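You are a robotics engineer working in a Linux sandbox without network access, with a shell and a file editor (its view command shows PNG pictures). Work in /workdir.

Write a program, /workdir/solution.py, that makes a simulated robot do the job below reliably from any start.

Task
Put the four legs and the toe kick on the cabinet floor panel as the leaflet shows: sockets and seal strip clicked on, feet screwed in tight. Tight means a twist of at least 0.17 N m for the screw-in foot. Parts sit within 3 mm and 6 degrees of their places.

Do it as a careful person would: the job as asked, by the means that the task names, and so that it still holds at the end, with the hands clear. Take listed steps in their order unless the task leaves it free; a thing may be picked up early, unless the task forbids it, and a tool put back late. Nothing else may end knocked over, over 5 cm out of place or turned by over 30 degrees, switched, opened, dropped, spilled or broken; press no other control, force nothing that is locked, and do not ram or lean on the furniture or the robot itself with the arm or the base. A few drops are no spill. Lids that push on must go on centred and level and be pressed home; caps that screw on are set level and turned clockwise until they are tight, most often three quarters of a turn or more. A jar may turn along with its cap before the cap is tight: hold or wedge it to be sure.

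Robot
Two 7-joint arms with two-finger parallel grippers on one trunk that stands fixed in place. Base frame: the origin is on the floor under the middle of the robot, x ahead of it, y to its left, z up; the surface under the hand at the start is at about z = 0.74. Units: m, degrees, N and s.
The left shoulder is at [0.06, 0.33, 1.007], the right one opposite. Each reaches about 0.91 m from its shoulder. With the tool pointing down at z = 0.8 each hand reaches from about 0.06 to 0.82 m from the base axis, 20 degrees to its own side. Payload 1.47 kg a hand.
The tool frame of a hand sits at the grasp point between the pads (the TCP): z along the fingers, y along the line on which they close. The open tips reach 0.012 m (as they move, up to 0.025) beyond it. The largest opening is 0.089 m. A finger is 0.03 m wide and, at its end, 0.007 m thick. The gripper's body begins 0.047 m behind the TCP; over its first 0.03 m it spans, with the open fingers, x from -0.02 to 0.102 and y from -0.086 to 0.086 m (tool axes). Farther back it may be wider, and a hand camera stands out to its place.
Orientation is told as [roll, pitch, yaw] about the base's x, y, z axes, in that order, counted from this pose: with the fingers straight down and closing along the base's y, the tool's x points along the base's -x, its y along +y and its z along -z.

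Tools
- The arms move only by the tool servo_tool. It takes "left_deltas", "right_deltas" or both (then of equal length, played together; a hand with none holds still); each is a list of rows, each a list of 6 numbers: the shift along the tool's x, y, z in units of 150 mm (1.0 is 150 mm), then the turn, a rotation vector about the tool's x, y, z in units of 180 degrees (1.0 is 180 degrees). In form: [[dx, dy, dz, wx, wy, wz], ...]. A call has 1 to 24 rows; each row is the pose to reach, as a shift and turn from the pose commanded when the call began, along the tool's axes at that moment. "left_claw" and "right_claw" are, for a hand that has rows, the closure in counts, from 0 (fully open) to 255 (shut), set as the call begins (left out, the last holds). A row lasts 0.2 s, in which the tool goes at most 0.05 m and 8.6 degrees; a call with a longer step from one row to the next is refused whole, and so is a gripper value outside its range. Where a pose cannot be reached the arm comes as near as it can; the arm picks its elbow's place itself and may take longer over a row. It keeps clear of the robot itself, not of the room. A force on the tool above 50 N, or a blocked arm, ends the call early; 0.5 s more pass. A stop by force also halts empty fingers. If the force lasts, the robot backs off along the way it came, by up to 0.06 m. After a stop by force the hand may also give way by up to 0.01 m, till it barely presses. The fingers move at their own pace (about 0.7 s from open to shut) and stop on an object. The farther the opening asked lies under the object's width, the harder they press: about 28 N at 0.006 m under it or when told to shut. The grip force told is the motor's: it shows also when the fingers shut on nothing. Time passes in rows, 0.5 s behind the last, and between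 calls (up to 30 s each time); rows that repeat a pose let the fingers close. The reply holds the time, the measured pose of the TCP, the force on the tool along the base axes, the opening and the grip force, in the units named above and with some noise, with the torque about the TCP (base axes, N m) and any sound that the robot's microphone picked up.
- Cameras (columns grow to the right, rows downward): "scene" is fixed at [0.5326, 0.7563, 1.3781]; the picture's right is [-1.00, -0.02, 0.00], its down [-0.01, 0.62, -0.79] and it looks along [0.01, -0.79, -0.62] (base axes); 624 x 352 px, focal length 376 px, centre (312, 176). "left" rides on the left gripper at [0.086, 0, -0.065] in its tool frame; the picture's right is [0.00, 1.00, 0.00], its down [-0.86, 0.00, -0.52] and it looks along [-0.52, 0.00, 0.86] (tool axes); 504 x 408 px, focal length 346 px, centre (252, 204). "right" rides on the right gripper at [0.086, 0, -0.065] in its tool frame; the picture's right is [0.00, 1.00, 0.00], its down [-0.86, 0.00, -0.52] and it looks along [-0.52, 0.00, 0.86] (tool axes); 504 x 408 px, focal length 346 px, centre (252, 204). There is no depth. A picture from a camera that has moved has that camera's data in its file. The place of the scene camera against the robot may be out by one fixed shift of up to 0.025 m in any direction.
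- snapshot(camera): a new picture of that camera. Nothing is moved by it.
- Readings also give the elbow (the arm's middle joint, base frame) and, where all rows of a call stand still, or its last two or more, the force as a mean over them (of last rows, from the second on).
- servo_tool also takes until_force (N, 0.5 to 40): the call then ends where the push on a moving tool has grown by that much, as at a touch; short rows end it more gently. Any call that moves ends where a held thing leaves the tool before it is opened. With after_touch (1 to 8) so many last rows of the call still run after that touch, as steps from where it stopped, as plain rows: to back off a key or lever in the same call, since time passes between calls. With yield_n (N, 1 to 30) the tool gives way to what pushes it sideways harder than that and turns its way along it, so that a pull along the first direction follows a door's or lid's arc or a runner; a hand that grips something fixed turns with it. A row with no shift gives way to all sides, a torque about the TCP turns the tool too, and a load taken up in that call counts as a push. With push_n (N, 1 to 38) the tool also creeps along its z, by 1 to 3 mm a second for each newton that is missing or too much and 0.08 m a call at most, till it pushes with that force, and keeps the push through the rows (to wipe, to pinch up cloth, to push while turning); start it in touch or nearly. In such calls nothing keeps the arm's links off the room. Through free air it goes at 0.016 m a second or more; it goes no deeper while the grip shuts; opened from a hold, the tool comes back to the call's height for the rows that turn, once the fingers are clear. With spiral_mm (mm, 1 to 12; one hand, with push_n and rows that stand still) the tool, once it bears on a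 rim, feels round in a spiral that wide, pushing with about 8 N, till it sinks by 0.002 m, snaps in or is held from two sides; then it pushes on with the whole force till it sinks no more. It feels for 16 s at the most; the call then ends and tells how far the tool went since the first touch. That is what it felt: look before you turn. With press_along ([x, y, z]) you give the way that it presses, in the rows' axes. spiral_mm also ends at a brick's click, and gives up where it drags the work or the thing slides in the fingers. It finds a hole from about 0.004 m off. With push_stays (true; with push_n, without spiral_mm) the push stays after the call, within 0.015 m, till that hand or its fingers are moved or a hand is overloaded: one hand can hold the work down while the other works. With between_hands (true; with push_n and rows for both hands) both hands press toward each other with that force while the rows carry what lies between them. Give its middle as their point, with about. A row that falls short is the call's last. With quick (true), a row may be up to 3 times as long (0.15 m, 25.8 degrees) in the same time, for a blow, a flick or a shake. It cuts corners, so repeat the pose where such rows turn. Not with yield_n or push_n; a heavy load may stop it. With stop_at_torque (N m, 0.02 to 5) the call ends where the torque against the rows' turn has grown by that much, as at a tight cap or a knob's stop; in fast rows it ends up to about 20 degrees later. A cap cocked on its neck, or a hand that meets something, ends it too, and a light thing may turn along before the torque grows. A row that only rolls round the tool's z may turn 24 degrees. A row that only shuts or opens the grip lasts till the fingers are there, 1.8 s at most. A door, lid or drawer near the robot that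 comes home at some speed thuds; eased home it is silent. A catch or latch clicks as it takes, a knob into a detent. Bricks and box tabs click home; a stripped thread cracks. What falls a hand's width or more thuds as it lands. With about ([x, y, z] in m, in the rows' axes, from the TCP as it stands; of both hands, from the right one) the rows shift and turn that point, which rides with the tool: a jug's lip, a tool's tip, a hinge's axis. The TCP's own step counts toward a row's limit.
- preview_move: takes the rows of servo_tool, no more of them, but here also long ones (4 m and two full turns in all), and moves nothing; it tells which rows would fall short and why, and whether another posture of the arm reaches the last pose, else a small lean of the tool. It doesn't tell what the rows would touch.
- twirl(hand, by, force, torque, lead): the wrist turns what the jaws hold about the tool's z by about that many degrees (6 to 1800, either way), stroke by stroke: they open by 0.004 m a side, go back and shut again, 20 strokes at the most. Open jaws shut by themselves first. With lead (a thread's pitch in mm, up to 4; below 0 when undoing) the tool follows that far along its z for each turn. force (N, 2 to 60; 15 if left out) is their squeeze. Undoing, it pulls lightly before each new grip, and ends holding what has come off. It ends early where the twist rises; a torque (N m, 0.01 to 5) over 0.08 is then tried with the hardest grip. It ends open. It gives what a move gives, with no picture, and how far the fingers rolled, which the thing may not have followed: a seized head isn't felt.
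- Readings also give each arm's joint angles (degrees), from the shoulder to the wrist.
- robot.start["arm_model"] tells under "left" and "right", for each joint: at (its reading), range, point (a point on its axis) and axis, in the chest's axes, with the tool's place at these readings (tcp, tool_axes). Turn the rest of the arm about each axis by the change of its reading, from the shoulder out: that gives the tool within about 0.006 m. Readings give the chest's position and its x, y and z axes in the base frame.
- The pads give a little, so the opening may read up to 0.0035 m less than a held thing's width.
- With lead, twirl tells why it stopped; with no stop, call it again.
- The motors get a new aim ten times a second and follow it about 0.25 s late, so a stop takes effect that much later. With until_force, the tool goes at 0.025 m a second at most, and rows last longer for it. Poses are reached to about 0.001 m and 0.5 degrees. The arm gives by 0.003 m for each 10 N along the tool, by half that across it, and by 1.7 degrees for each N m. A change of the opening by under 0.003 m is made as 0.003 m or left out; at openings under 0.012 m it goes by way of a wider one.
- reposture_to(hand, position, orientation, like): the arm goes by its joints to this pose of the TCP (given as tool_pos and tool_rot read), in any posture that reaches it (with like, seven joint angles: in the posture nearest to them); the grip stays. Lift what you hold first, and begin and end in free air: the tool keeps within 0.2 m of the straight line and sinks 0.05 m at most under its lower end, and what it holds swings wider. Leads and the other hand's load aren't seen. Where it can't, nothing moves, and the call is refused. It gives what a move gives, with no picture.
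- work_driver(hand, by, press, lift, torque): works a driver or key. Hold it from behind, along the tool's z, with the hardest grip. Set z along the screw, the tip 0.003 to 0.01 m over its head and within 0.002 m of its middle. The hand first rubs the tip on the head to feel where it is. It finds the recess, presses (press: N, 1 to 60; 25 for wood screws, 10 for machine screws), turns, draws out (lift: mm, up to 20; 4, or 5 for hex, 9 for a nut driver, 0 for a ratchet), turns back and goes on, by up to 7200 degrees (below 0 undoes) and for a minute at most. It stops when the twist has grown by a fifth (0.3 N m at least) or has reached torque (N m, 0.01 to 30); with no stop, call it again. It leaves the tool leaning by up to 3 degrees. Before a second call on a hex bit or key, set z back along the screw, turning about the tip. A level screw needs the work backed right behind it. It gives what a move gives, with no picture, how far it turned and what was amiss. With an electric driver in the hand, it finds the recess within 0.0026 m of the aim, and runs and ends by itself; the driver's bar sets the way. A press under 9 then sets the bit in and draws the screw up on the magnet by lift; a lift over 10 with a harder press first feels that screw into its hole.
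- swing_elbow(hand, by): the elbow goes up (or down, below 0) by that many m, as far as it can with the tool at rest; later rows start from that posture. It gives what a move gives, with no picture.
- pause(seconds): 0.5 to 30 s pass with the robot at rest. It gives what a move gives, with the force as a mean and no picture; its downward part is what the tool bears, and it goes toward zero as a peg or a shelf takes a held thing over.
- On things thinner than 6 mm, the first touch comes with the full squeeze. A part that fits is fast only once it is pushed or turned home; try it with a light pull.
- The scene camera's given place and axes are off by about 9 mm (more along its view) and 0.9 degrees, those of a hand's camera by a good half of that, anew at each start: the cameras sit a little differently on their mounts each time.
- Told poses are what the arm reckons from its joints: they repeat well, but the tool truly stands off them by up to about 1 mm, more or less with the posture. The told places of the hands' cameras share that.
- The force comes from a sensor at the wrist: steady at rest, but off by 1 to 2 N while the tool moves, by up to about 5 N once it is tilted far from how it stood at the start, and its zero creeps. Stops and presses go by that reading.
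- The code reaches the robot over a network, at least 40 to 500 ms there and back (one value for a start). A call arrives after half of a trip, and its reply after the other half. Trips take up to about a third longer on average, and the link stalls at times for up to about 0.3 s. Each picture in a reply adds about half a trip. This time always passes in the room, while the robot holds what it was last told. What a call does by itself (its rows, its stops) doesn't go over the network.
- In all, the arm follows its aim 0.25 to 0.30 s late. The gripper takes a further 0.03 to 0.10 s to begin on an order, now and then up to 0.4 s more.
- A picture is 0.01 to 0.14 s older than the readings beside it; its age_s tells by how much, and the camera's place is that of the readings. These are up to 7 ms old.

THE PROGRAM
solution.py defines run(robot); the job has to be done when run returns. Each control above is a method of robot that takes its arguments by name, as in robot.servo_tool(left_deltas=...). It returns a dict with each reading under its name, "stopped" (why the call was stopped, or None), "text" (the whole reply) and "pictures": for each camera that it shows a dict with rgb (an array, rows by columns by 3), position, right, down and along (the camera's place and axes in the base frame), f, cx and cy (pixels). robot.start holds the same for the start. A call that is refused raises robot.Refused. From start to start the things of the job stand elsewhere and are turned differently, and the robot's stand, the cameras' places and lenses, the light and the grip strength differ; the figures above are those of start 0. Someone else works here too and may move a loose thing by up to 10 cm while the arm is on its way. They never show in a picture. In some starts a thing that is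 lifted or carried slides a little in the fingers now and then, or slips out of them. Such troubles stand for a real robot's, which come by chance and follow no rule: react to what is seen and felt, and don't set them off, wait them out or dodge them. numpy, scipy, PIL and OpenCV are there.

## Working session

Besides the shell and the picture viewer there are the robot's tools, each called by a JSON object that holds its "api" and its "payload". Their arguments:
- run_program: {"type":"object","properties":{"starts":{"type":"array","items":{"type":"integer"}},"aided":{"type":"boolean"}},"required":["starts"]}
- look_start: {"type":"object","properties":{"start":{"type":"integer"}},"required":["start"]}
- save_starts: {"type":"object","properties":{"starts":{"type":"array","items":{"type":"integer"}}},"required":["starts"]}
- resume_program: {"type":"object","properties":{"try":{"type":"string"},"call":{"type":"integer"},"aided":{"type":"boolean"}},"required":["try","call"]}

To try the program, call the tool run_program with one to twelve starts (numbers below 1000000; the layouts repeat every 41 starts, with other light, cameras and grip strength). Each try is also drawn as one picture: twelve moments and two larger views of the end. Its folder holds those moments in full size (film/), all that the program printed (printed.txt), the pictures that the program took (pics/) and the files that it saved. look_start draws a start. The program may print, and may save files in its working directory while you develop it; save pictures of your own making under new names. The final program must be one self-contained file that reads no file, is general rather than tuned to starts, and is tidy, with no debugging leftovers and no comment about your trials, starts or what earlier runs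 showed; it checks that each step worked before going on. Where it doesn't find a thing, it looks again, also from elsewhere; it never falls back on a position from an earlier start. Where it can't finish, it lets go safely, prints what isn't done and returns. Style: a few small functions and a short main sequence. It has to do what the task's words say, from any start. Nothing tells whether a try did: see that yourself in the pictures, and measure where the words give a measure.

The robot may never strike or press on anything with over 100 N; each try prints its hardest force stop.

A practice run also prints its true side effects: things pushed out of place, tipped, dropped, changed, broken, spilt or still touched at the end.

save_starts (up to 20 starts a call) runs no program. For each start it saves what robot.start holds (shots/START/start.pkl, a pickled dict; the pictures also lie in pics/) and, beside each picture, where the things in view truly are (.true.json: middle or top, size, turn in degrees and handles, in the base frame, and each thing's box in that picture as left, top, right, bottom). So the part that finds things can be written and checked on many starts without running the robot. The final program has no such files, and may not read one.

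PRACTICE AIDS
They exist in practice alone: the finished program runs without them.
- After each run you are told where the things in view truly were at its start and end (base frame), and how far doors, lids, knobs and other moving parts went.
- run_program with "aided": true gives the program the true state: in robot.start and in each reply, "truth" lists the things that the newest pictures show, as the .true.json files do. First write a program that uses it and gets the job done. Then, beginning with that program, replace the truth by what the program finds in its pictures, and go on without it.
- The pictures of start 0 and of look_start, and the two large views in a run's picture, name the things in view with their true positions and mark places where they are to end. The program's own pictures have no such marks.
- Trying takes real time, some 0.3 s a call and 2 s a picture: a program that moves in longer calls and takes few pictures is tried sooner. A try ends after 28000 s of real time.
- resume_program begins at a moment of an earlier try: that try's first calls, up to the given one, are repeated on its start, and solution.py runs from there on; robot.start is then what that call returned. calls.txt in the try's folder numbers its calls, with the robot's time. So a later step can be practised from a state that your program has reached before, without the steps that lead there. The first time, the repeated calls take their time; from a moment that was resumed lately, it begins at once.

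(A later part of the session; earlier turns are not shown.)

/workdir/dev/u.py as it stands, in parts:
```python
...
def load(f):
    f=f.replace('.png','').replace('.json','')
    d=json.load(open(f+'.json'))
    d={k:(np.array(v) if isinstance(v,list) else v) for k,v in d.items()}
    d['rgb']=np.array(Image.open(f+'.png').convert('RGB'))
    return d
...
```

```bash
cd /workdir; cat dev/lib1.py dev/proxy.py dev/lg.sh dev/v.py dev/ba.py dev/u.py dev/tile.py; ls runs 2>/dev/null || ls -d */
```

```text
import time, pickle
import numpy as np
from scipy.spatial.transform import Rotation as Rot
DOWN = np.diag([-1.0, 1.0, -1.0])
def rot(roll=0., pitch=0., yaw=0.):
    return Rot.from_euler('xyz', [roll, pitch, yaw], degrees=True).as_matrix() @ DOWN
class Arm:
    def __init__(s, robot, side):
        s.robot, s.side = robot, side
        s.take(robot.start)
    def take(s, r):
        s.last = r
        s.p = np.array(r[s.side+'_tool_pos']); s.R = rot(*r[s.side+'_tool_rot'])
        s.F = np.array(r[s.side+'_contact_force']); s.w = r[s.side+'_grip_width']
        return r
    def row(s, p, R):
        return list(s.R.T @ (np.asarray(p)-s.p)/0.15) + list(Rot.from_matrix(s.R.T @ R).as_rotvec()/np.pi)
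    def call(s, rows, claw=None, **kw):
        kw[s.side+'_deltas'] = [[float(v) for v in r] for r in rows]
        if claw is not None: kw[s.side+'_claw'] = int(claw)
        return s.take(s.robot.servo_tool(**kw))
    def go(s, p=None, R=None, claw=None, step=0.045, turn=8.0, hold=0, **kw):
        p = s.p if p is None else np.asarray(p, float); R = s.R if R is None else R
        while True:
            rv = Rot.from_matrix(s.R.T @ R).as_rotvec()
            n = max(1, int(np.ceil(max(np.linalg.norm(p-s.p)/step, np.degrees(np.linalg.norm(rv))/turn))))
            poses = [(s.p+(p-s.p)*k/n, s.R @ Rot.from_rotvec(rv*k/n).as_matrix()) for k in range(1, n+1)] + [(p,R)]*hold
            r = s.call([s.row(*q) for q in poses[:24]], claw, **kw)
            if n <= 24 or r['stopped']: return r
    def fine(s, p, R, k=2):
        s.go(p, R)
        for _ in range(k): s.go(p, R)
    def look(s, target, dist, R):
        along = R @ np.array([-0.516,0,0.857]); cam = np.asarray(target) - dist*along
        return s.go(cam - R @ np.array([0.086,0,-0.065]), R, hold=1)
    def snap(s):
        return s.robot.snapshot(camera=s.side)['pictures'][s.side]
    def claw(s, c, n=1):
        return s.call([[0]*6]*n, c)

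# ---------------------------------------------------------------- dev logging
class Logged:
    KEYS = ('tool_pos', 'tool_rot', 'contact_force', 'ft_torque', 'grip_width', 'joint angles')
    def __init__(self, robot):
        self._r = robot; self.start = robot.start; self.Refused = robot.Refused
        self.n = 0; self.f = open('log.txt', 'w')
        global LOG
        LOG = self
    def note(self, *a):
        with np.printoptions(precision=4, suppress=True, linewidth=250):
            print('#', *a, file=self.f, flush=True)
    def __getattr__(self, name):
        fn = getattr(self._r, name)
        def call(**kw):
            try:
                r = fn(**kw)
            except Exception as e:
                self.note('REFUSED', name, e); raise
            self.n += 1
            args = ','.join(f"{k}={len(v) if k.endswith('deltas') else (np.round(v, 3).tolist() if isinstance(v, (list, float)) else v)}" for k, v in kw.items())
            s = f"{self.n} {name} {args}"
            sides = [h for h in ('left', 'right') if h + '_deltas' in kw or kw.get('hand') == h] or (['left', 'right'] if name == 'pause' else [])
            if 't' in r:
                s += f" t={r['t']}"
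                for h in sides:
                    s += ' | ' + ' '.join(str(r.get(h + '_' + k)).replace(' ', '') for k in self.KEYS)
            extra = [l for l in r['text'].split('\n') if not l.startswith(('t:', 'left_', 'right_', 'chest', 'taken')) and 'joints allow' not in l]
            if extra: s += ' >> ' + ' / '.join(extra)
            s = s.replace('the force on the tool changed by as much as was asked', 'TOUCH').replace("the commanded pose now lies on the row's line, as far along as the tool got", 'cmd=line').replace('the commanded pose is now the measured one', 'cmd=meas').replace('it sank and bears again, or is held from two sides', 'SANK').replace(' (left hand)', '').replace(' (right hand)', '').replace('stopped in row', 'row')
            s = s.replace("the commanded pose now lies on the row's line, as far along as the tool got", 'cmd=line').replace('the commanded pose now lies on the rows line, as far along as the tool got', 'cmd=line')
            print(s, file=self.f, flush=True)
            return r
        return call
#!/bin/bash
# lg.sh run [from [to]]
d=$(ls -d /workdir/runs/$1* | tail -1)
awk -v a=${2:-0} -v b=${3:-100000} '/^[0-9]/{n=$1} n>=a && n<=b' $d/log.txt | grep -v "^[0-9]* snapshot" | sed "s/servo_tool //; s/_deltas//; s/'//g; s/left/L/g; s/right/R/g" | if [ -z "$J" ]; then sed -E 's/ \[[-0-9.]+(,[-0-9.]+){6}\]//g'; else cat; fi | cut -c1-${W:-330}
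import sys,json,pickle,glob,time; sys.path.insert(0,'/workdir/dev')
from PIL import Image, ImageDraw
import u
for f in sorted(glob.glob('/workdir/src/[a-y]_*.py')): exec(compile(open(f).read(),f,'exec'))
np.set_printoptions(precision=4,suppress=True,linewidth=200)
M0={'left':twist(np.array([4.783,-1.135,3.95])/1000,np.radians([0.173,-0.024,-0.098])),'right':twist(np.array([-1.217,2.272,5.897])/1000,np.radians([0.245,0.04,0.152]))}
NOM=np.eye(4);NOM[:3,:3]=np.array([[0,-0.8565,-0.5162],[1,0,0],[0,-0.5162,0.8565]]);NOM[:3,3]=[0.0868,0,-0.0655]
def V(f,w=0.0888,mount=None):
    p=u.load(f if f.startswith('/') else '/workdir/runs/'+f); side='left' if 'left' in f else 'right'
    v=View(p,M0[side] if mount is None else mount); v.tool=v.told@inv(NOM); v.blockers=fingers(v.tool,w); return v
def show(v,things,others=(),box=None,sc=3,gamma=0.6,blk=False,txt=''):
    im=(255*(v.rgb/255)**gamma).astype(np.uint8)
    e=np.vstack([t.edges(v.eye) for t in things]); e=e[v.shows(e[:,:3],(*things,*others))]
    px=v.project(e[:,:3])
    if blk: px=np.vstack([px]+[v.project(t.edges(v.eye)[:,:3]) for t in v.blockers])
    if box is None:
        c=(px.max(0)+px.min(0))/2 if len(px) else np.array([252,204]); h=max(np.ptp(px,axis=0).max()/2+12,30) if len(px) else 200
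    else: c,h=np.array(box[:2]),box[2]
    S=480; k=S/(2*h)
    A=np.array([[k,0,S/2-k*c[0]],[0,k,S/2-k*c[1]]])
    out=cv2.warpAffine(im,A,(S,S),flags=cv2.INTER_CUBIC)
    for p in px@A[:,:2].T+A[:,2]:
        if abs(p).max()<2000: cv2.circle(out,(int(round(p[0]*8)),int(round(p[1]*8))),9,(255,0,0),-1,cv2.LINE_AA,3)
    cv2.putText(out,txt,(3,14),0,0.45,(255,255,0),1,cv2.LINE_AA)
    return out
def save(ims,cols=4,scale=1):
    ims=list(ims)
    while len(ims)%cols: ims.append(ims[0]*0)
    M=np.vstack([np.hstack(ims[i:i+cols]) for i in range(0,len(ims),cols)])
    if scale!=1: M=cv2.resize(M,None,fx=scale,fy=scale,interpolation=cv2.INTER_AREA)
    Image.fromarray(M).save('/workdir/dev/m.png')
def desc(T):
    e=Rotation.from_matrix(T[:3,:3]).as_euler('xyz',degrees=True)
    return '[%.4f %.4f %.4f | %.1f %.1f %.2f]'%(*T[:3,3],*e)
import sys; sys.path.insert(0,'/workdir/dev')
from u import *
import pickle
from scipy.optimize import least_squares
from scipy.spatial.transform import Rotation as Rot
np.set_printoptions(precision=3,suppress=True,linewidth=200)
data=pickle.load(open(sys.argv[1],'rb'))
def blobs(rgb):
    g=rgb.astype(np.float32).mean(2)
    bg=cv2.morphologyEx(g,cv2.MORPH_CLOSE,cv2.getStructuringElement(cv2.MORPH_ELLIPSE,(35,35)))
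    r=g/np.maximum(bg,1)
    n,lab,st,_=cv2.connectedComponentsWithStats((r<0.6).astype(np.uint8))
    out=[]
    for i in range(1,n):
        x,y,w,h,a=st[i]
        if a<12 or a>700 or x<3 or y<3 or x+w>501 or y+h>405 or a<0.55*w*h: continue
        m=cv2.dilate((lab==i).astype(np.uint8),np.ones((5,5),np.uint8))>0
        ring=(cv2.dilate(m.astype(np.uint8),np.ones((5,5),np.uint8))>0)&~m
        if r[ring].min()<0.7 or g[ring].mean()<100: continue
        wgt=np.clip((0.75-g/np.median(g[ring]))/0.35,0,1)*m
        yy,xx=np.nonzero(m)
        out.append(((xx*wgt[m]).sum()/wgt.sum()+.5,(yy*wgt[m]).sum()/wgt.sum()+.5,wgt.sum()))
    return out
cs,sn=np.cos(np.radians(-92)),np.sin(np.radians(-92))
H0=np.array([[sx*0.105+d,y] for sx in(-1,1) for y in(-0.058,0.105) for d in(-0.016,0.016)])
H=np.c_[0.589+cs*H0[:,0]-sn*H0[:,1],-0.009+sn*H0[:,0]+cs*H0[:,1],np.full(8,0.758)]
for side in('left','right'):
    obs=[]
    for k,(s,p,R,c) in enumerate(data):
        if s!=side: continue
        C=np.c_[c['right'],c['down'],c['along']]
        if k%14==0: print('mount',R.T@(c['position']-p),R.T@C)
        for u,v,a in blobs(c['rgb']):
            P=onz(c,u,v,0.758);d=np.linalg.norm(H-P,axis=1)
            if d.min()<0.014: obs.append((k,d.argmin(),u,v,c['position'],C,a))
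    K=np.array([o[0] for o in obs]);I=np.array([o[1] for o in obs]);UV=np.array([o[2:4] for o in obs]);PP=np.array([o[4] for o in obs]);CC=np.array([o[5] for o in obs])
    def res(x,use):
        e=x[6:11]*use
        h=np.c_[x[12:].reshape(8,2),np.full(8,x[11])]
        q=np.einsum('nij,ni->nj',CC,h[I]-PP)-x[:3]/1000
        q=q@Rot.from_rotvec(np.radians(x[3:6])).as_matrix()
        n=q[:,:2]/q[:,2:];r2=(n**2).sum(1,keepdims=True)
        return np.r_[(n*(1+e[1]*r2+e[4]*r2**2)*345.9*(1+e[0])+[252+e[2],204+e[3]]-UV).ravel(),x[6:11]*1e-3]
    for use in([0,0,0,0,0],[1,0,0,0,0],[1,1,0,0,0],[1,1,1,1,0],[1,1,1,1,1]):
        s=least_squares(res,np.r_[np.zeros(11),0.758,H[:,:2].ravel()],args=(np.array(use),),x_scale='jac',loss='soft_l1')
        print(side,len(obs),use,'rms %.3f'%np.sqrt(np.mean(s.fun**2)),s.x[:11],'z %.4f'%s.x[11])
        if use==[1,1,0,0,0]:
            h=s.x[12:].reshape(8,2);e=s.fun[:-5].reshape(-1,2)
            print(np.array([e[K==k].mean(0) for k in np.unique(K)]).T)
    print(h.mean(0)*1000)
    ax=(h[4:].mean(0)-h[:4].mean(0));ax/=np.linalg.norm(ax);print(np.degrees(np.arctan2(ax[1],ax[0])))
    print(((h-[0.589,-0.009])@np.array([ax,[-ax[1],ax[0]]]).T*1000).T)
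    print('dia',np.median([2*np.sqrt(o[6]/np.pi/345.9**2*((o[5][:,2]@(H[o[1]]-o[4]))**3)/(o[4][2]-0.758)) for o in obs])*1000)
import json, numpy as np, cv2
from PIL import Image
def load(f):
    f=f.replace('.png','').replace('.json','')
    d=json.load(open(f+'.json'))
    d={k:(np.array(v) if isinstance(v,list) else v) for k,v in d.items()}
    d['rgb']=np.array(Image.open(f+'.png').convert('RGB'))
    return d
def ray(c,u,v):
    d=c['along']+c['right']*(u-c['cx'])/c['f']+c['down']*(v-c['cy'])/c['f']
    return d/np.linalg.norm(d)
def proj(c,P):
    d=np.asarray(P,float)-c['position']; z=d@c['along']
    return np.stack([c['cx']+c['f']*(d@c['right'])/z, c['cy']+c['f']*(d@c['down'])/z],-1)
def onz(c,u,v,z):
    d=ray(c,u,v); return c['position']+d*(z-c['position'][2])/d[2]
def tri(obs):
    A=np.zeros((3,3));b=np.zeros(3)
    for c,u,v in obs:
        d=ray(c,u,v);M=np.eye(3)-np.outer(d,d);A+=M;b+=M@c['position']
    P=np.linalg.solve(A,b)
    return P,max(np.linalg.norm(proj(c,P)-[u,v]) for c,u,v in obs)
import sys, numpy as np
from PIL import Image, ImageDraw
# usage: tile.py cols scale [r] files...
cols=int(sys.argv[1]); sc=float(sys.argv[2]); fs=sys.argv[3:]
rot=False
if fs[0]=='r': rot=True; fs=fs[1:]
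ims=[]
for f in fs:
    im=Image.open(f).convert('RGB')
    if rot: im=im.rotate(180)
    im=im.resize((int(im.width*sc),int(im.height*sc)),Image.BICUBIC)
    ImageDraw.Draw(im).text((4,4),f.split('/')[-1],fill=(255,255,0))
    ims.append(im)
W=max(i.width for i in ims);H=max(i.height for i in ims)
rows=(len(ims)+cols-1)//cols
M=Image.new('RGB',(W*cols,H*rows))
for k,im in enumerate(ims): M.paste(im,((k%cols)*W,(k//cols)*H))
M.save('/workdir/dev/m.png')
002_start1
004_start0
005_start0
006_start0
007_start0
008_start0
009_start0
```

View /workdir/start0/pics/000_scene.png

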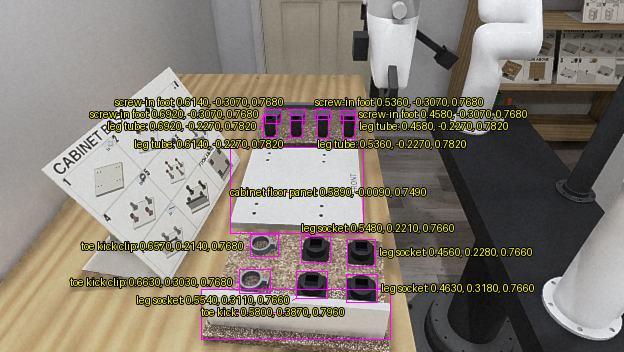

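```bash
cd /workdir; ls runs/*/ | head -80; ls runs/004_start0/pics | head -60; ls shots/0; python3 -c "
import json,glob
for f in glob.glob('shots/0/**/*.true.json',recursive=True)[:3]:
    d=json.load(open(f)); print(f); print(json.dumps(d)[:900])
"
```

```text
runs/002_start1/:
pics

runs/004_start0/:
calls.txt
film
film.png
pics
printed.txt
solution.py

runs/005_start0/:
calls.txt
film
film.png
pics
printed.txt
solution.py

runs/006_start0/:
cal.pkl
calls.txt
film
film.png
log.txt
pics
printed.txt
solution.py

runs/007_start0/:
calls.txt
film
film.png
log.txt
pics
printed.txt
solution.py

runs/008_start0/:
calls.txt
film
film.png
log.txt
pics
printed.txt
solution.py

runs/009_start0/:
calls.txt
film
film.png
log.txt
pics
printed.txt
solution.py
000_left.json
000_left.png
000_right.json
000_right.png
000_scene.json
000_scene.png
003_left.json
003_left.png
006_left.json
006_left.png
008_left.json
008_left.png
010_left.json
010_left.png
013_left.json
013_left.png
015_left.json
015_left.png
017_left.json
017_left.png
020_left.json
020_left.png
022_left.json
022_left.png
024_left.json
024_left.png
pics
start.pkl
shots/0/pics/000_scene.true.json
{"time_s": 0.0, "things": [{"name": "cabinet floor panel", "centre": [0.589, -0.009, 0.749], "size": [0.305, 0.3, 0.018], "yaw": -92.0, "tilt": 0, "foot_top_z": [0.74, 0.758], "box": [230, 147, 363, 233]}, {"name": "leg tube", "centre": [0.458, -0.227, 0.782], "size": [0.034, 0.034, 0.074], "yaw": -90.0, "tilt": 0, "foot_top_z": [0.745, 0.819], "box": [343, 115, 355, 138]}, {"name": "leg tube", "centre": [0.536, -0.227, 0.782], "size": [0.034, 0.034, 0.074], "yaw": -90.0, "tilt": 0, "foot_top_z": [0.745, 0.819], "box": [317, 115, 328, 138]}, {"name": "leg tube", "centre": [0.614, -0.227, 0.782], "size": [0.034, 0.034, 0.074], "yaw":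 -90.0, "tilt": 0, "foot_top_z": [0.745, 0.819], "box": [290, 115, 302, 137]}, {"name": "leg tube", "centre": [0.692, -0.227, 0.782], "size": [0.034, 0.034, 0.074], "yaw": -90.0, "tilt": 0, "foot_top_z": [0.745, 0.819], "box": [263, 115, 276, 137]}, {"name": "
shots/0/pics/000_right.true.json
{"time_s": 0.0, "things": [{"name": "cabinet floor panel", "centre": [0.589, -0.009, 0.749], "size": [0.305, 0.3, 0.018], "yaw": -92.0, "tilt": 0, "foot_top_z": [0.74, 0.758], "box": [323, 94, 504, 300]}, {"name": "leg tube", "centre": [0.458, -0.227, 0.782], "size": [0.034, 0.034, 0.074], "yaw": -90.0, "tilt": 0, "foot_top_z": [0.745, 0.819], "box": [281, 106, 320, 155]}, {"name": "leg tube", "centre": [0.536, -0.227, 0.782], "size": [0.034, 0.034, 0.074], "yaw": -90.0, "tilt": 0, "foot_top_z": [0.745, 0.819], "box": [278, 171, 313, 221]}, {"name": "leg tube", "centre": [0.614, -0.227, 0.782], "size": [0.034, 0.034, 0.074], "yaw": -90.0, "tilt": 0, "foot_top_z": [0.745, 0.819], "box": [276, 225, 307, 274]}, {"name": "leg tube", "centre": [0.692, -0.227, 0.782], "size": [0.034, 0.034, 0.074], "yaw": -90.0, "tilt": 0, "foot_top_z": [0.745, 0.819], "box": [274, 271, 303, 318]}, {"name": "t
shots/0/pics/000_left.true.json
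{"time_s": 0.0, "things": [{"name": "cabinet floor panel", "centre": [0.589, -0.009, 0.749], "size": [0.305, 0.3, 0.018], "yaw": -92.0, "tilt": 0, "foot_top_z": [0.74, 0.758], "box": [0, 87, 245, 304]}, {"name": "leg tube", "centre": [0.458, -0.227, 0.782], "size": [0.034, 0.034, 0.074], "yaw": -90.0, "tilt": 0, "foot_top_z": [0.745, 0.819]}, {"name": "leg tube", "centre": [0.536, -0.227, 0.782], "size": [0.034, 0.034, 0.074], "yaw": -90.0, "tilt": 0, "foot_top_z": [0.745, 0.819]}, {"name": "leg tube", "centre": [0.614, -0.227, 0.782], "size": [0.034, 0.034, 0.074], "yaw": -90.0, "tilt": 0, "foot_top_z": [0.745, 0.819]}, {"name": "leg tube", "centre": [0.692, -0.227, 0.782], "size": [0.034, 0.034, 0.074], "yaw": -90.0, "tilt": 0, "foot_top_z": [0.745, 0.819]}, {"name": "toe kick clip", "centre": [0.663, 0.303, 0.768], "size": [0.044, 0.056, 0.016], "yaw": -94.0, "tilt": 0, "foot_top_z": 
```

```bash
cd /workdir; ls runs/004_start0/pics/*.png runs/005_start0/pics/*.png runs/007_start0/pics/*.png | xargs -n1 basename | tr '\n' ' '; python3 dev/tile.py 4 0.9 $(ls runs/004_start0/pics/*.png | grep -v 000_ | head -12); cat runs/004_start0/solution.py | tail -30
```

```text
000_left.png 000_right.png 000_scene.png 003_left.png 006_left.png 008_left.png 010_left.png 013_left.png 015_left.png 017_left.png 020_left.png 022_left.png 024_left.png 000_left.png 000_right.png 000_scene.png 005_left.png 007_left.png 009_left.png 012_left.png 014_left.png 021_right.png 023_right.png 026_right.png 029_right.png 032_right.png 034_right.png 038_left.png 041_left.png 045_left.png 050_left.png 052_left.png 055_left.png 000_left.png 000_right.png 000_scene.png 026_left.png 029_left.png 033_left.png 037_left.png 039_left.png 041_left.png 044_left.png 049_left.png 055_right.png 059_right.png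 063_right.png 065_right.png 068_right.png 070_right.png 072_right.png 075_right.png 080_right.png         return r
    def go(s, p, R=None, claw=None, step=0.045, turn=8.0, hold=0, **kw):
        p = np.asarray(p, float); R = s.R if R is None else R
        rv = Rot.from_matrix(s.R.T @ R).as_rotvec()
        n = max(1, int(np.ceil(max(np.linalg.norm(p-s.p)/step, np.degrees(np.linalg.norm(rv))/turn))))
        p0, R0 = s.p, s.R
        poses = [(p0+(p-p0)*k/n, R0 @ Rot.from_rotvec(rv*k/n).as_matrix()) for k in range(1, n+1)] + [(p,R)]*hold
        for i in range(0, len(poses), 24):
            part = poses[i:i+24]
            r = s.call([s.row(*q) for q in part], claw, **kw)
            s.p, s.R = part[-1]
            if r['stopped']:
                s.sync(); break
        return r
    def sync(s):
        s.p = np.array(s.last[s.side+'_tool_pos']); s.R = rot(*s.last[s.side+'_tool_rot'])
    def look(s, target, dist, R, name=None):
        along = R @ np.array([-0.516,0,0.857]); cam = np.asarray(target) - dist*along
        r = s.go(cam - R @ np.array([0.086,0,-0.065]), R, hold=1)
        return r
def run(robot):
    L, Rr = Arm(robot,'left'), Arm(robot,'right')
    r=Rr.go([0.35,-0.35,1.08])
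    print(r['text'])
    L.go([0.55,0.0,1.08], rot(0,-25,0), hold=1)
    r=robot.snapshot(camera='left'); print(r['text'], list(r['pictures']))
    for y in (0.09,0,-0.09):
        for z,x in ((1.0,0.73),(0.93,0.69),(0.86,0.66)):
            L.go([x,y,z], rot(0,-20,0), hold=1)
            robot.snapshot(camera='left')
```

View /workdir/dev/m.png

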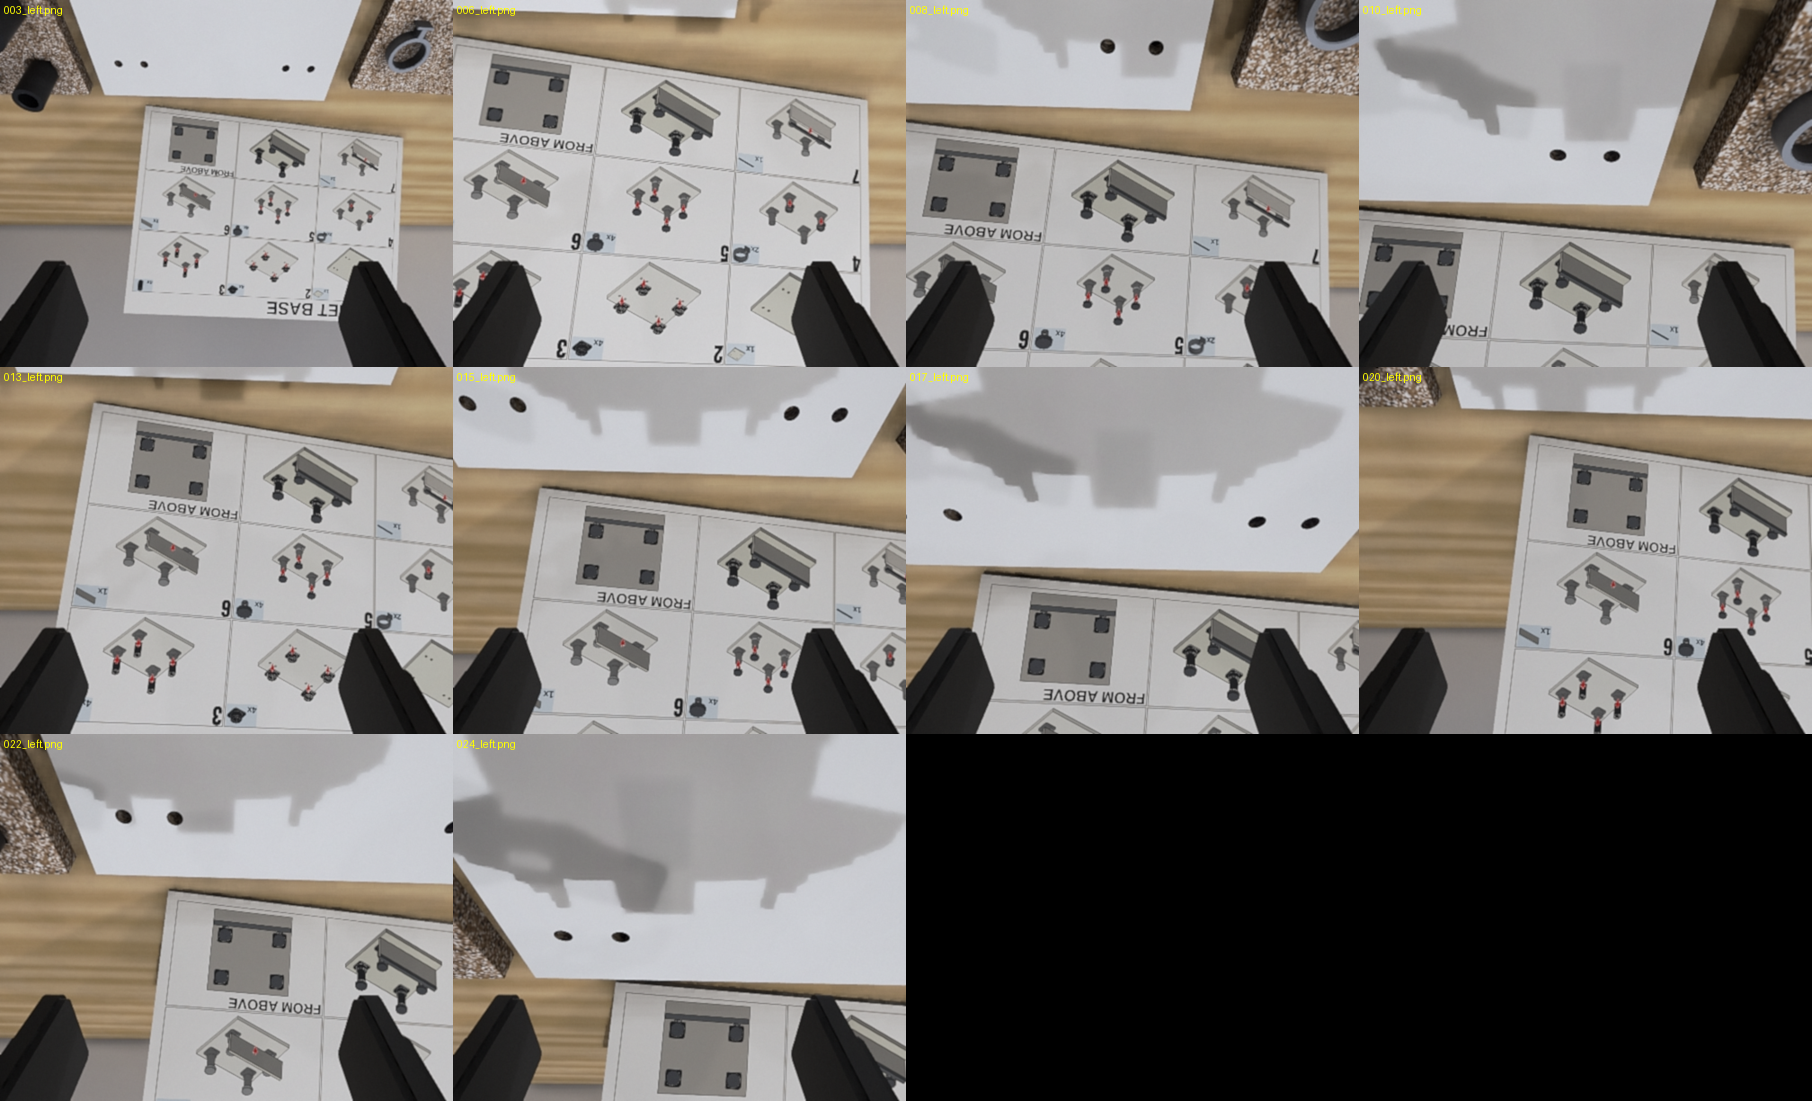

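```bash
cd /workdir; python3 dev/tile.py 4 0.9 $(ls runs/005_start0/pics/*.png | grep -v 000_ | head -12)
```

```text
(no output)
```

View /workdir/dev/m.png

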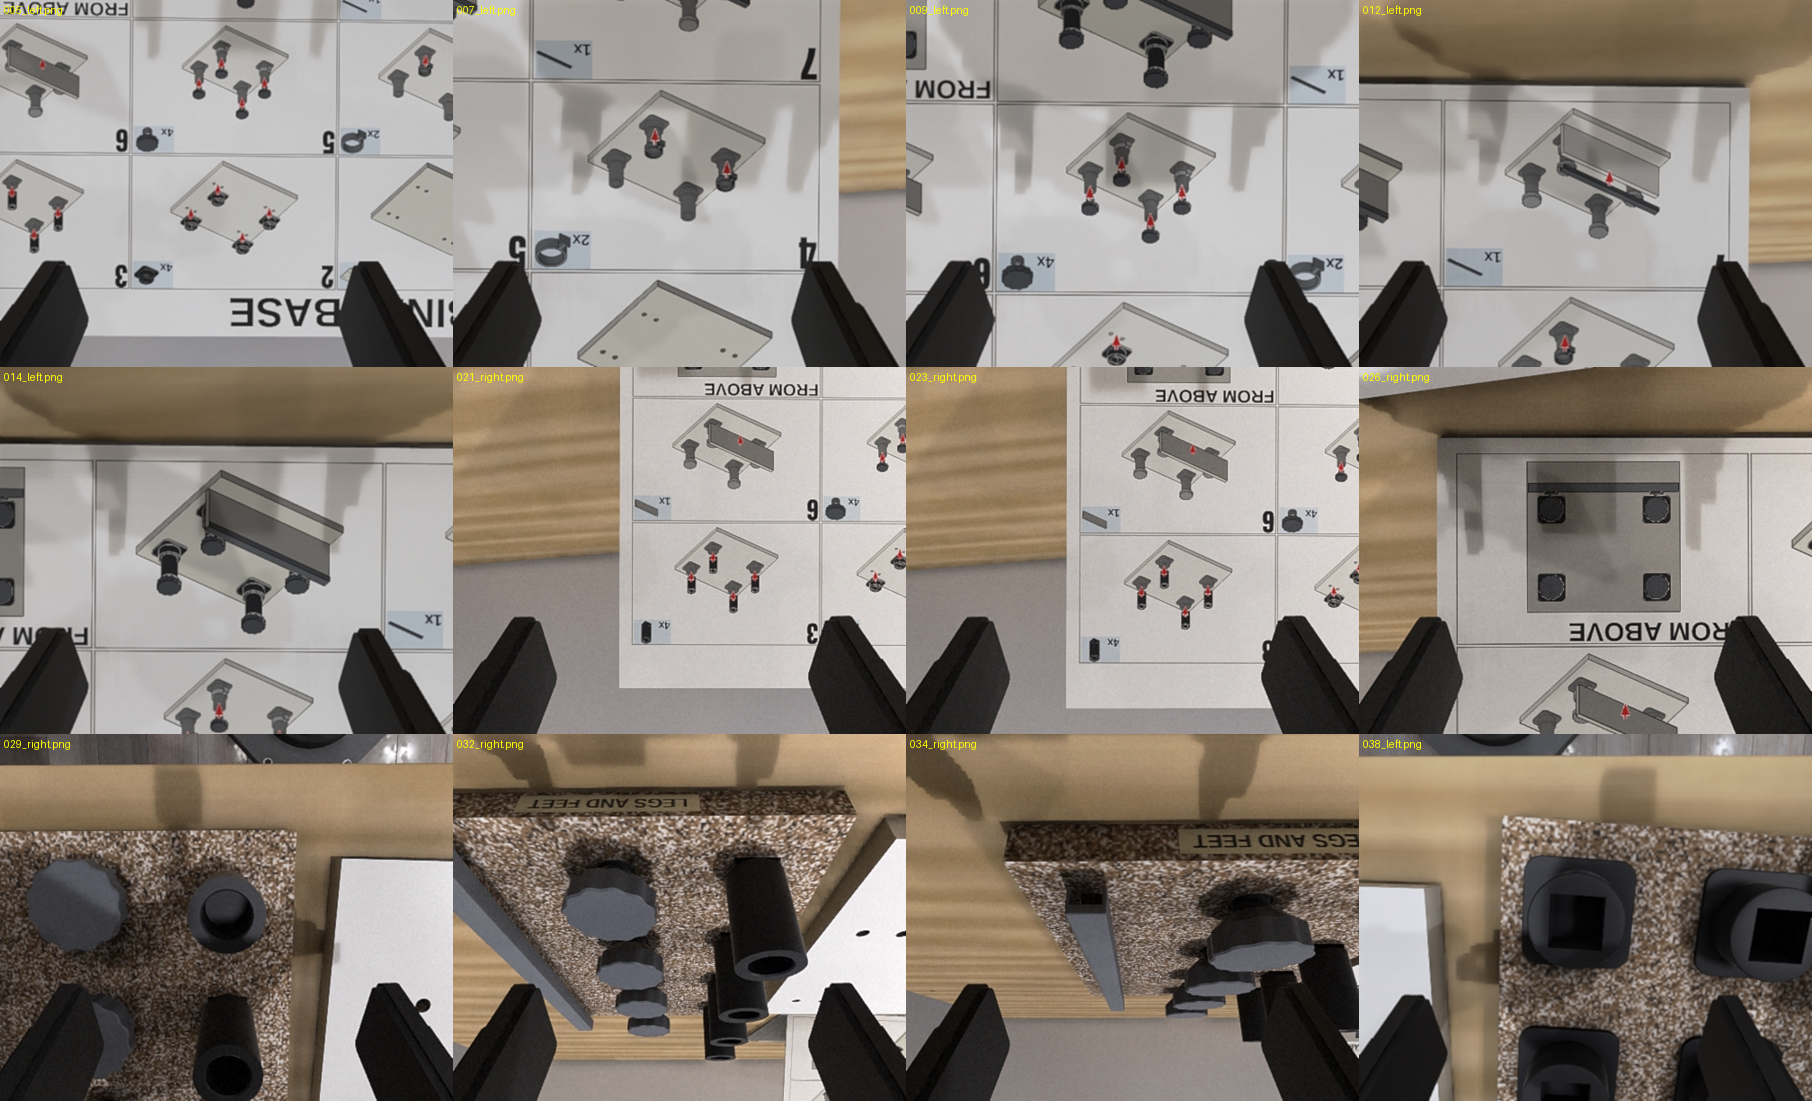

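```bash
cd /workdir; cat > dev/truth.py <<'E'
import json,glob,numpy as np
def things(n):
    out={}
    for f in glob.glob(f'/workdir/shots/{n}/pics/*.true.json'):
        for t in json.load(open(f))['things']:
            out[(t['name'],tuple(t['centre']))]=t
    return list(out.values())
E
cat > dev/reach.py <<'E'
import sys; sys.path.insert(0,'/workdir/dev')
from truth import *
S={'L':np.array([0.06,0.33]),'R':np.array([0.06,-0.33])}
for n in range(30):
    T=things(n); p=[t for t in T if 'panel' in t['name']][0]
    a=np.radians(p['yaw']); R=np.array([[np.cos(a),-np.sin(a)],[np.sin(a),np.cos(a)]])
    legs=[p['centre'][:2]+R@[x,y] for y in(-0.055,0.1) for x in(-0.105,0.105)]
    s='%2d (%.2f %5.2f %4d) '%(n,*p['centre'][:2],p['yaw'])
    s+=' '.join('%d/%d'%(1000*np.linalg.norm(l-S['L']),1000*np.linalg.norm(l-S['R'])) for l in legs)
    for nm,h in(('leg socket','L'),('toe kick clip','L'),('toe kick','L'),('leg tube','R'),('screw-in foot','R'),('strip','R')):
        d=[np.linalg.norm(np.array(t['centre'][:2])-S[h]) for t in T if t['name']==nm or (nm=='strip' and nm in t['name'])]
        s+='  %s%d:%d'%(nm.split()[-1][0],len(d),1000*max(d) if d else 0)
    print(s)
print(set(t['name'] for t in T))
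E
python3 dev/reach.py; python3 -c "
import pickle,numpy as np
s=pickle.load(open('shots/0/start.pkl','rb'));print(s.keys());print(s['arm_model'])"
```

```text
 0 (0.59 -0.01  -92) 531/641 645/518 675/760 768/660  s4:500  c2:608  k1:523  t4:640  f4:632  s0:0
 1 (0.64 -0.00  -90) 568/678 680/568 713/804 805/713  s4:545  c2:652  k1:585  t4:692  f4:681  s0:0
 2 (0.54  0.07  -89) 452/654 565/515 599/765 688/650  s4:444  c2:549  k1:489  t4:601  f4:586  s0:0
 3 (0.42 -0.00  -93) 385/535 529/376 522/632 636/505  s4:332  c2:438  k1:346  t4:487  f4:480  s0:0
 4 (0.51 -0.06  -91) 488/548 631/428 622/667 739/573  s4:477  c2:579  k1:464  t4:584  f4:582  s0:0
 5 (0.58  0.00  -89) 515/638 637/521 657/760 757/665  s4:505  c2:611  k1:513  t3:643  f4:631  s1:515
 6 (0.62  0.00  -90) 552/666 666/552 697/790 790/697  s4:558  c2:663  k1:551  t4:694  f4:684  s0:0
 7 (0.64  0.01  -90) 565/681 675/569 710/806 801/714  s4:544  c2:652  k1:569  t4:686  f4:681  s0:0
 8 (0.61  0.00  -94) 552/672 653/544 700/789 782/683  s4:553  c2:659  k1:556  t4:689  f4:682  s0:0
 9 (0.58  0.04  -91) 505/667 611/535 652/782 738/673  s4:481  c2:588  k1:518  t4:646  f4:637  s0:0
10 (0.56 -0.05  -92) 527/591 656/475 666/713 772/620  s4:491  c2:598  k1:506  t4:634  f4:632  s0:0
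11 (0.61  0.01  -91) 546/669 656/549 692/790 781/692  s4:537  c2:644  k1:550  t4:689  f4:682  s0:0
12 (0.51  0.04  -91) 433/620 551/474 578/727 671/607  s4:431  c2:539  k1:469  t4:601  f4:586  s0:0
13 (0.61  0.12  -97) 520/756 575/597 674/855 718/718  s4:543  c2:650  k1:585  t4:711  f4:693  s0:0
14 (0.55  0.05  -89) 466/646 582/512 611/760 704/650  s4:500  c2:607  k1:523  t4:650  f4:636  s0:0
15 (0.51 -0.04  -84) 471/547 629/445 596/674 728/594  s4:458  c2:565  k1:475  t4:584  f4:582  s0:0
16 (0.56  0.11    0) 480/553 664/719 413/671 617/813  s4:507  c2:613  k1:548  t4:661  f4:641  s0:0
17 (0.46  0.05  -94) 392/601 509/437 539/696 629/560  s4:405  c2:512  k1:447  t4:553  f4:536  s0:0
18 (0.51 -0.01  -90) 455/580 590/448 594/694 703/588  s4:454  c2:562  k1:475  t4:591  f4:582  s0:0
19 (0.58  0.11  -87) 473/707 572/573 622/821 701/709  s4:517  c2:624  k1:555  t4:663  f4:643  s0:0
20 (0.39  0.01   90) 575/448 442/584 486/325 316/496  s4:377  c2:483  k1:384  t4:492  f4:479  s0:0
21 (0.62  0.00  -90) 552/666 666/552 697/790 790/697  s4:548  c2:656  k1:582  t4:691  f4:680  s0:0
22 (0.60  0.10  178) 676/807 474/655 728/721 546/546  s4:536  c2:643  k1:575  t4:711  f4:693  s0:0
23 (0.63 -0.03  -87) 575/648 704/556 714/781 821/706  s4:558  c2:666  k1:574  t4:686  f4:683  s0:0
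24 (0.56  0.05  -90) 474/653 585/517 620/766 709/654  s4:517  c2:625  k1:542  t4:647  f4:637  s0:0
25 (0.51 -0.02  -90) 462/568 601/440 599/684 712/582  s4:461  c2:568  k1:472  t4:586  f4:580  s0:0
26 (0.58  0.01  -83) 503/629 642/529 638/758 753/678  s4:502  c2:611  k1:538  t4:640  f4:632  s0:0
27 (0.58 -0.12  -88) 575/561 724/481 703/696 829/634  s4:520  c2:623  k1:504  t4:639  f4:643  s0:0
28 (0.61  0.06  -92) 524/699 617/565 674/813 749/701  s4:559  c2:666  k1:575  t4:698  f4:685  s0:0
29 (0.61  0.12  -87) 504/739 595/608 655/856 727/745  s4:546  c2:654  k1:582  t4:719  f4:697  s0:0
{'screw-in foot', 'leg tube', 'toe kick', 'cabinet floor panel', 'toe kick clip', 'leg socket'}
dict_keys(['stopped', 'text', 't', 'left_tool_pos', 'left_tool_rot', 'left_contact_force', 'left_ft_torque', 'left_grip_width', 'left_grasp_force', 'left_joint angles', 'left_elbow', 'right_tool_pos', 'right_tool_rot', 'right_contact_force', 'right_ft_torque', 'right_grip_width', 'right_grasp_force', 'right_joint angles', 'right_elbow', 'chest position', 'chest axes', 'pictures', 'arm_model'])
{'left': {'at': [40.17, -12.45, -13.36, 114.14, -2.98, 78.05, -152.22], 'range': [[-175.0, 175.0], [-116.0, 118.0], [-175.0, 175.0], [-3.0, 181.0], [-175.0, 175.0], [-95.0, 178.0], [-175.0, 175.0]], 'point': [[0.06, 0.33, 0.0], [0.06, 0.33, 0.0], [0.0117, 0.3707, 0.2861], [0.0577, 0.3478, 0.2971], [0.3703, 0.188, 0.3016], [0.3703, 0.188, 0.3016], [0.4376, 0.1528, 0.2045]], 'axis': [[0.0, 0.0, -1.0], [0.645, 0.7641, 0.0], [0.1647, -0.139, -0.9765], [0.4552, 0.889, -0.0498], [-0.8659, 0.455, 0.2081], [0.4654, 0.8851, 0.0011], [0.0005, -0.0015, 1.0]], 'slides': [False, False, False, False, False, False, False], 'tcp': [0.4375, 0.153, 0.0547], 'tool_axes': [[-1.0, -0.0009, 0.0005], [-0.0009, 1.0, 0.0015], [-0.0005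, 0.0015, -1.0]]}, 'right': {'at': [86.45, -46.49, -51.23, 117.77, -34.53, 94.67, -137.32], 'range': [[-175.0, 175.0], [-116.0, 118.0], [-175.0, 175.0], [-3.0, 181.0], [-175.0, 175.0], [-95.0, 178.0], [-175.0, 175.0]], 'point': [[0.06, -0.33, 0.0], [0.06, -0.33, 0.0], [0.0468, -0.5421, 0.2017], [0.0891, -0.5221, 0.2256], [0.3661, -0.3266, 0.317], [0.3661, -0.3266, 0.317], [0.422, -0.2751, 0.2199]], 'axis': [[0.0, 0.0, 1.0], [-0.9981, 0.0619, 0.0], [-0.0449, -0.7239, 0.6884], [-0.5918, 0.5745, 0.5655], [0.7331, 0.6753, 0.0812], [-0.6776, 0.7355, 0.0006], [-0.0006, 0.0003, -1.0]], 'slides': [False, False, False, False, False, False, False], 'tcp': [0.4219, -0.2751, 0.0701], 'tool_axes': [[-1.0, 0.0004, 0.0006], [0.0004, 1.0, 0.0003], [-0.0006, 0.0003, -1.0]]}}
```

```bash
cd /workdir; cat dev/mont.py; python3 dev/tile.py 5 0.6 $(for i in $(seq 1 29); do echo shots/$i/pics/000_scene.png; done)
```

```text
import pickle, numpy as np, sys
from PIL import Image
cam=sys.argv[1]; ids=[int(a) for a in sys.argv[2:]]
ims=[pickle.load(open(f'shots/{i}/start.pkl','rb'))['pictures'][cam]['rgb'] for i in ids]
while len(ims)%3: ims.append(ims[0]*0)
M=np.vstack([np.hstack(ims[r*3:r*3+3]) for r in range(len(ims)//3)])
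Image.fromarray(M).save('dev/m.png')
```

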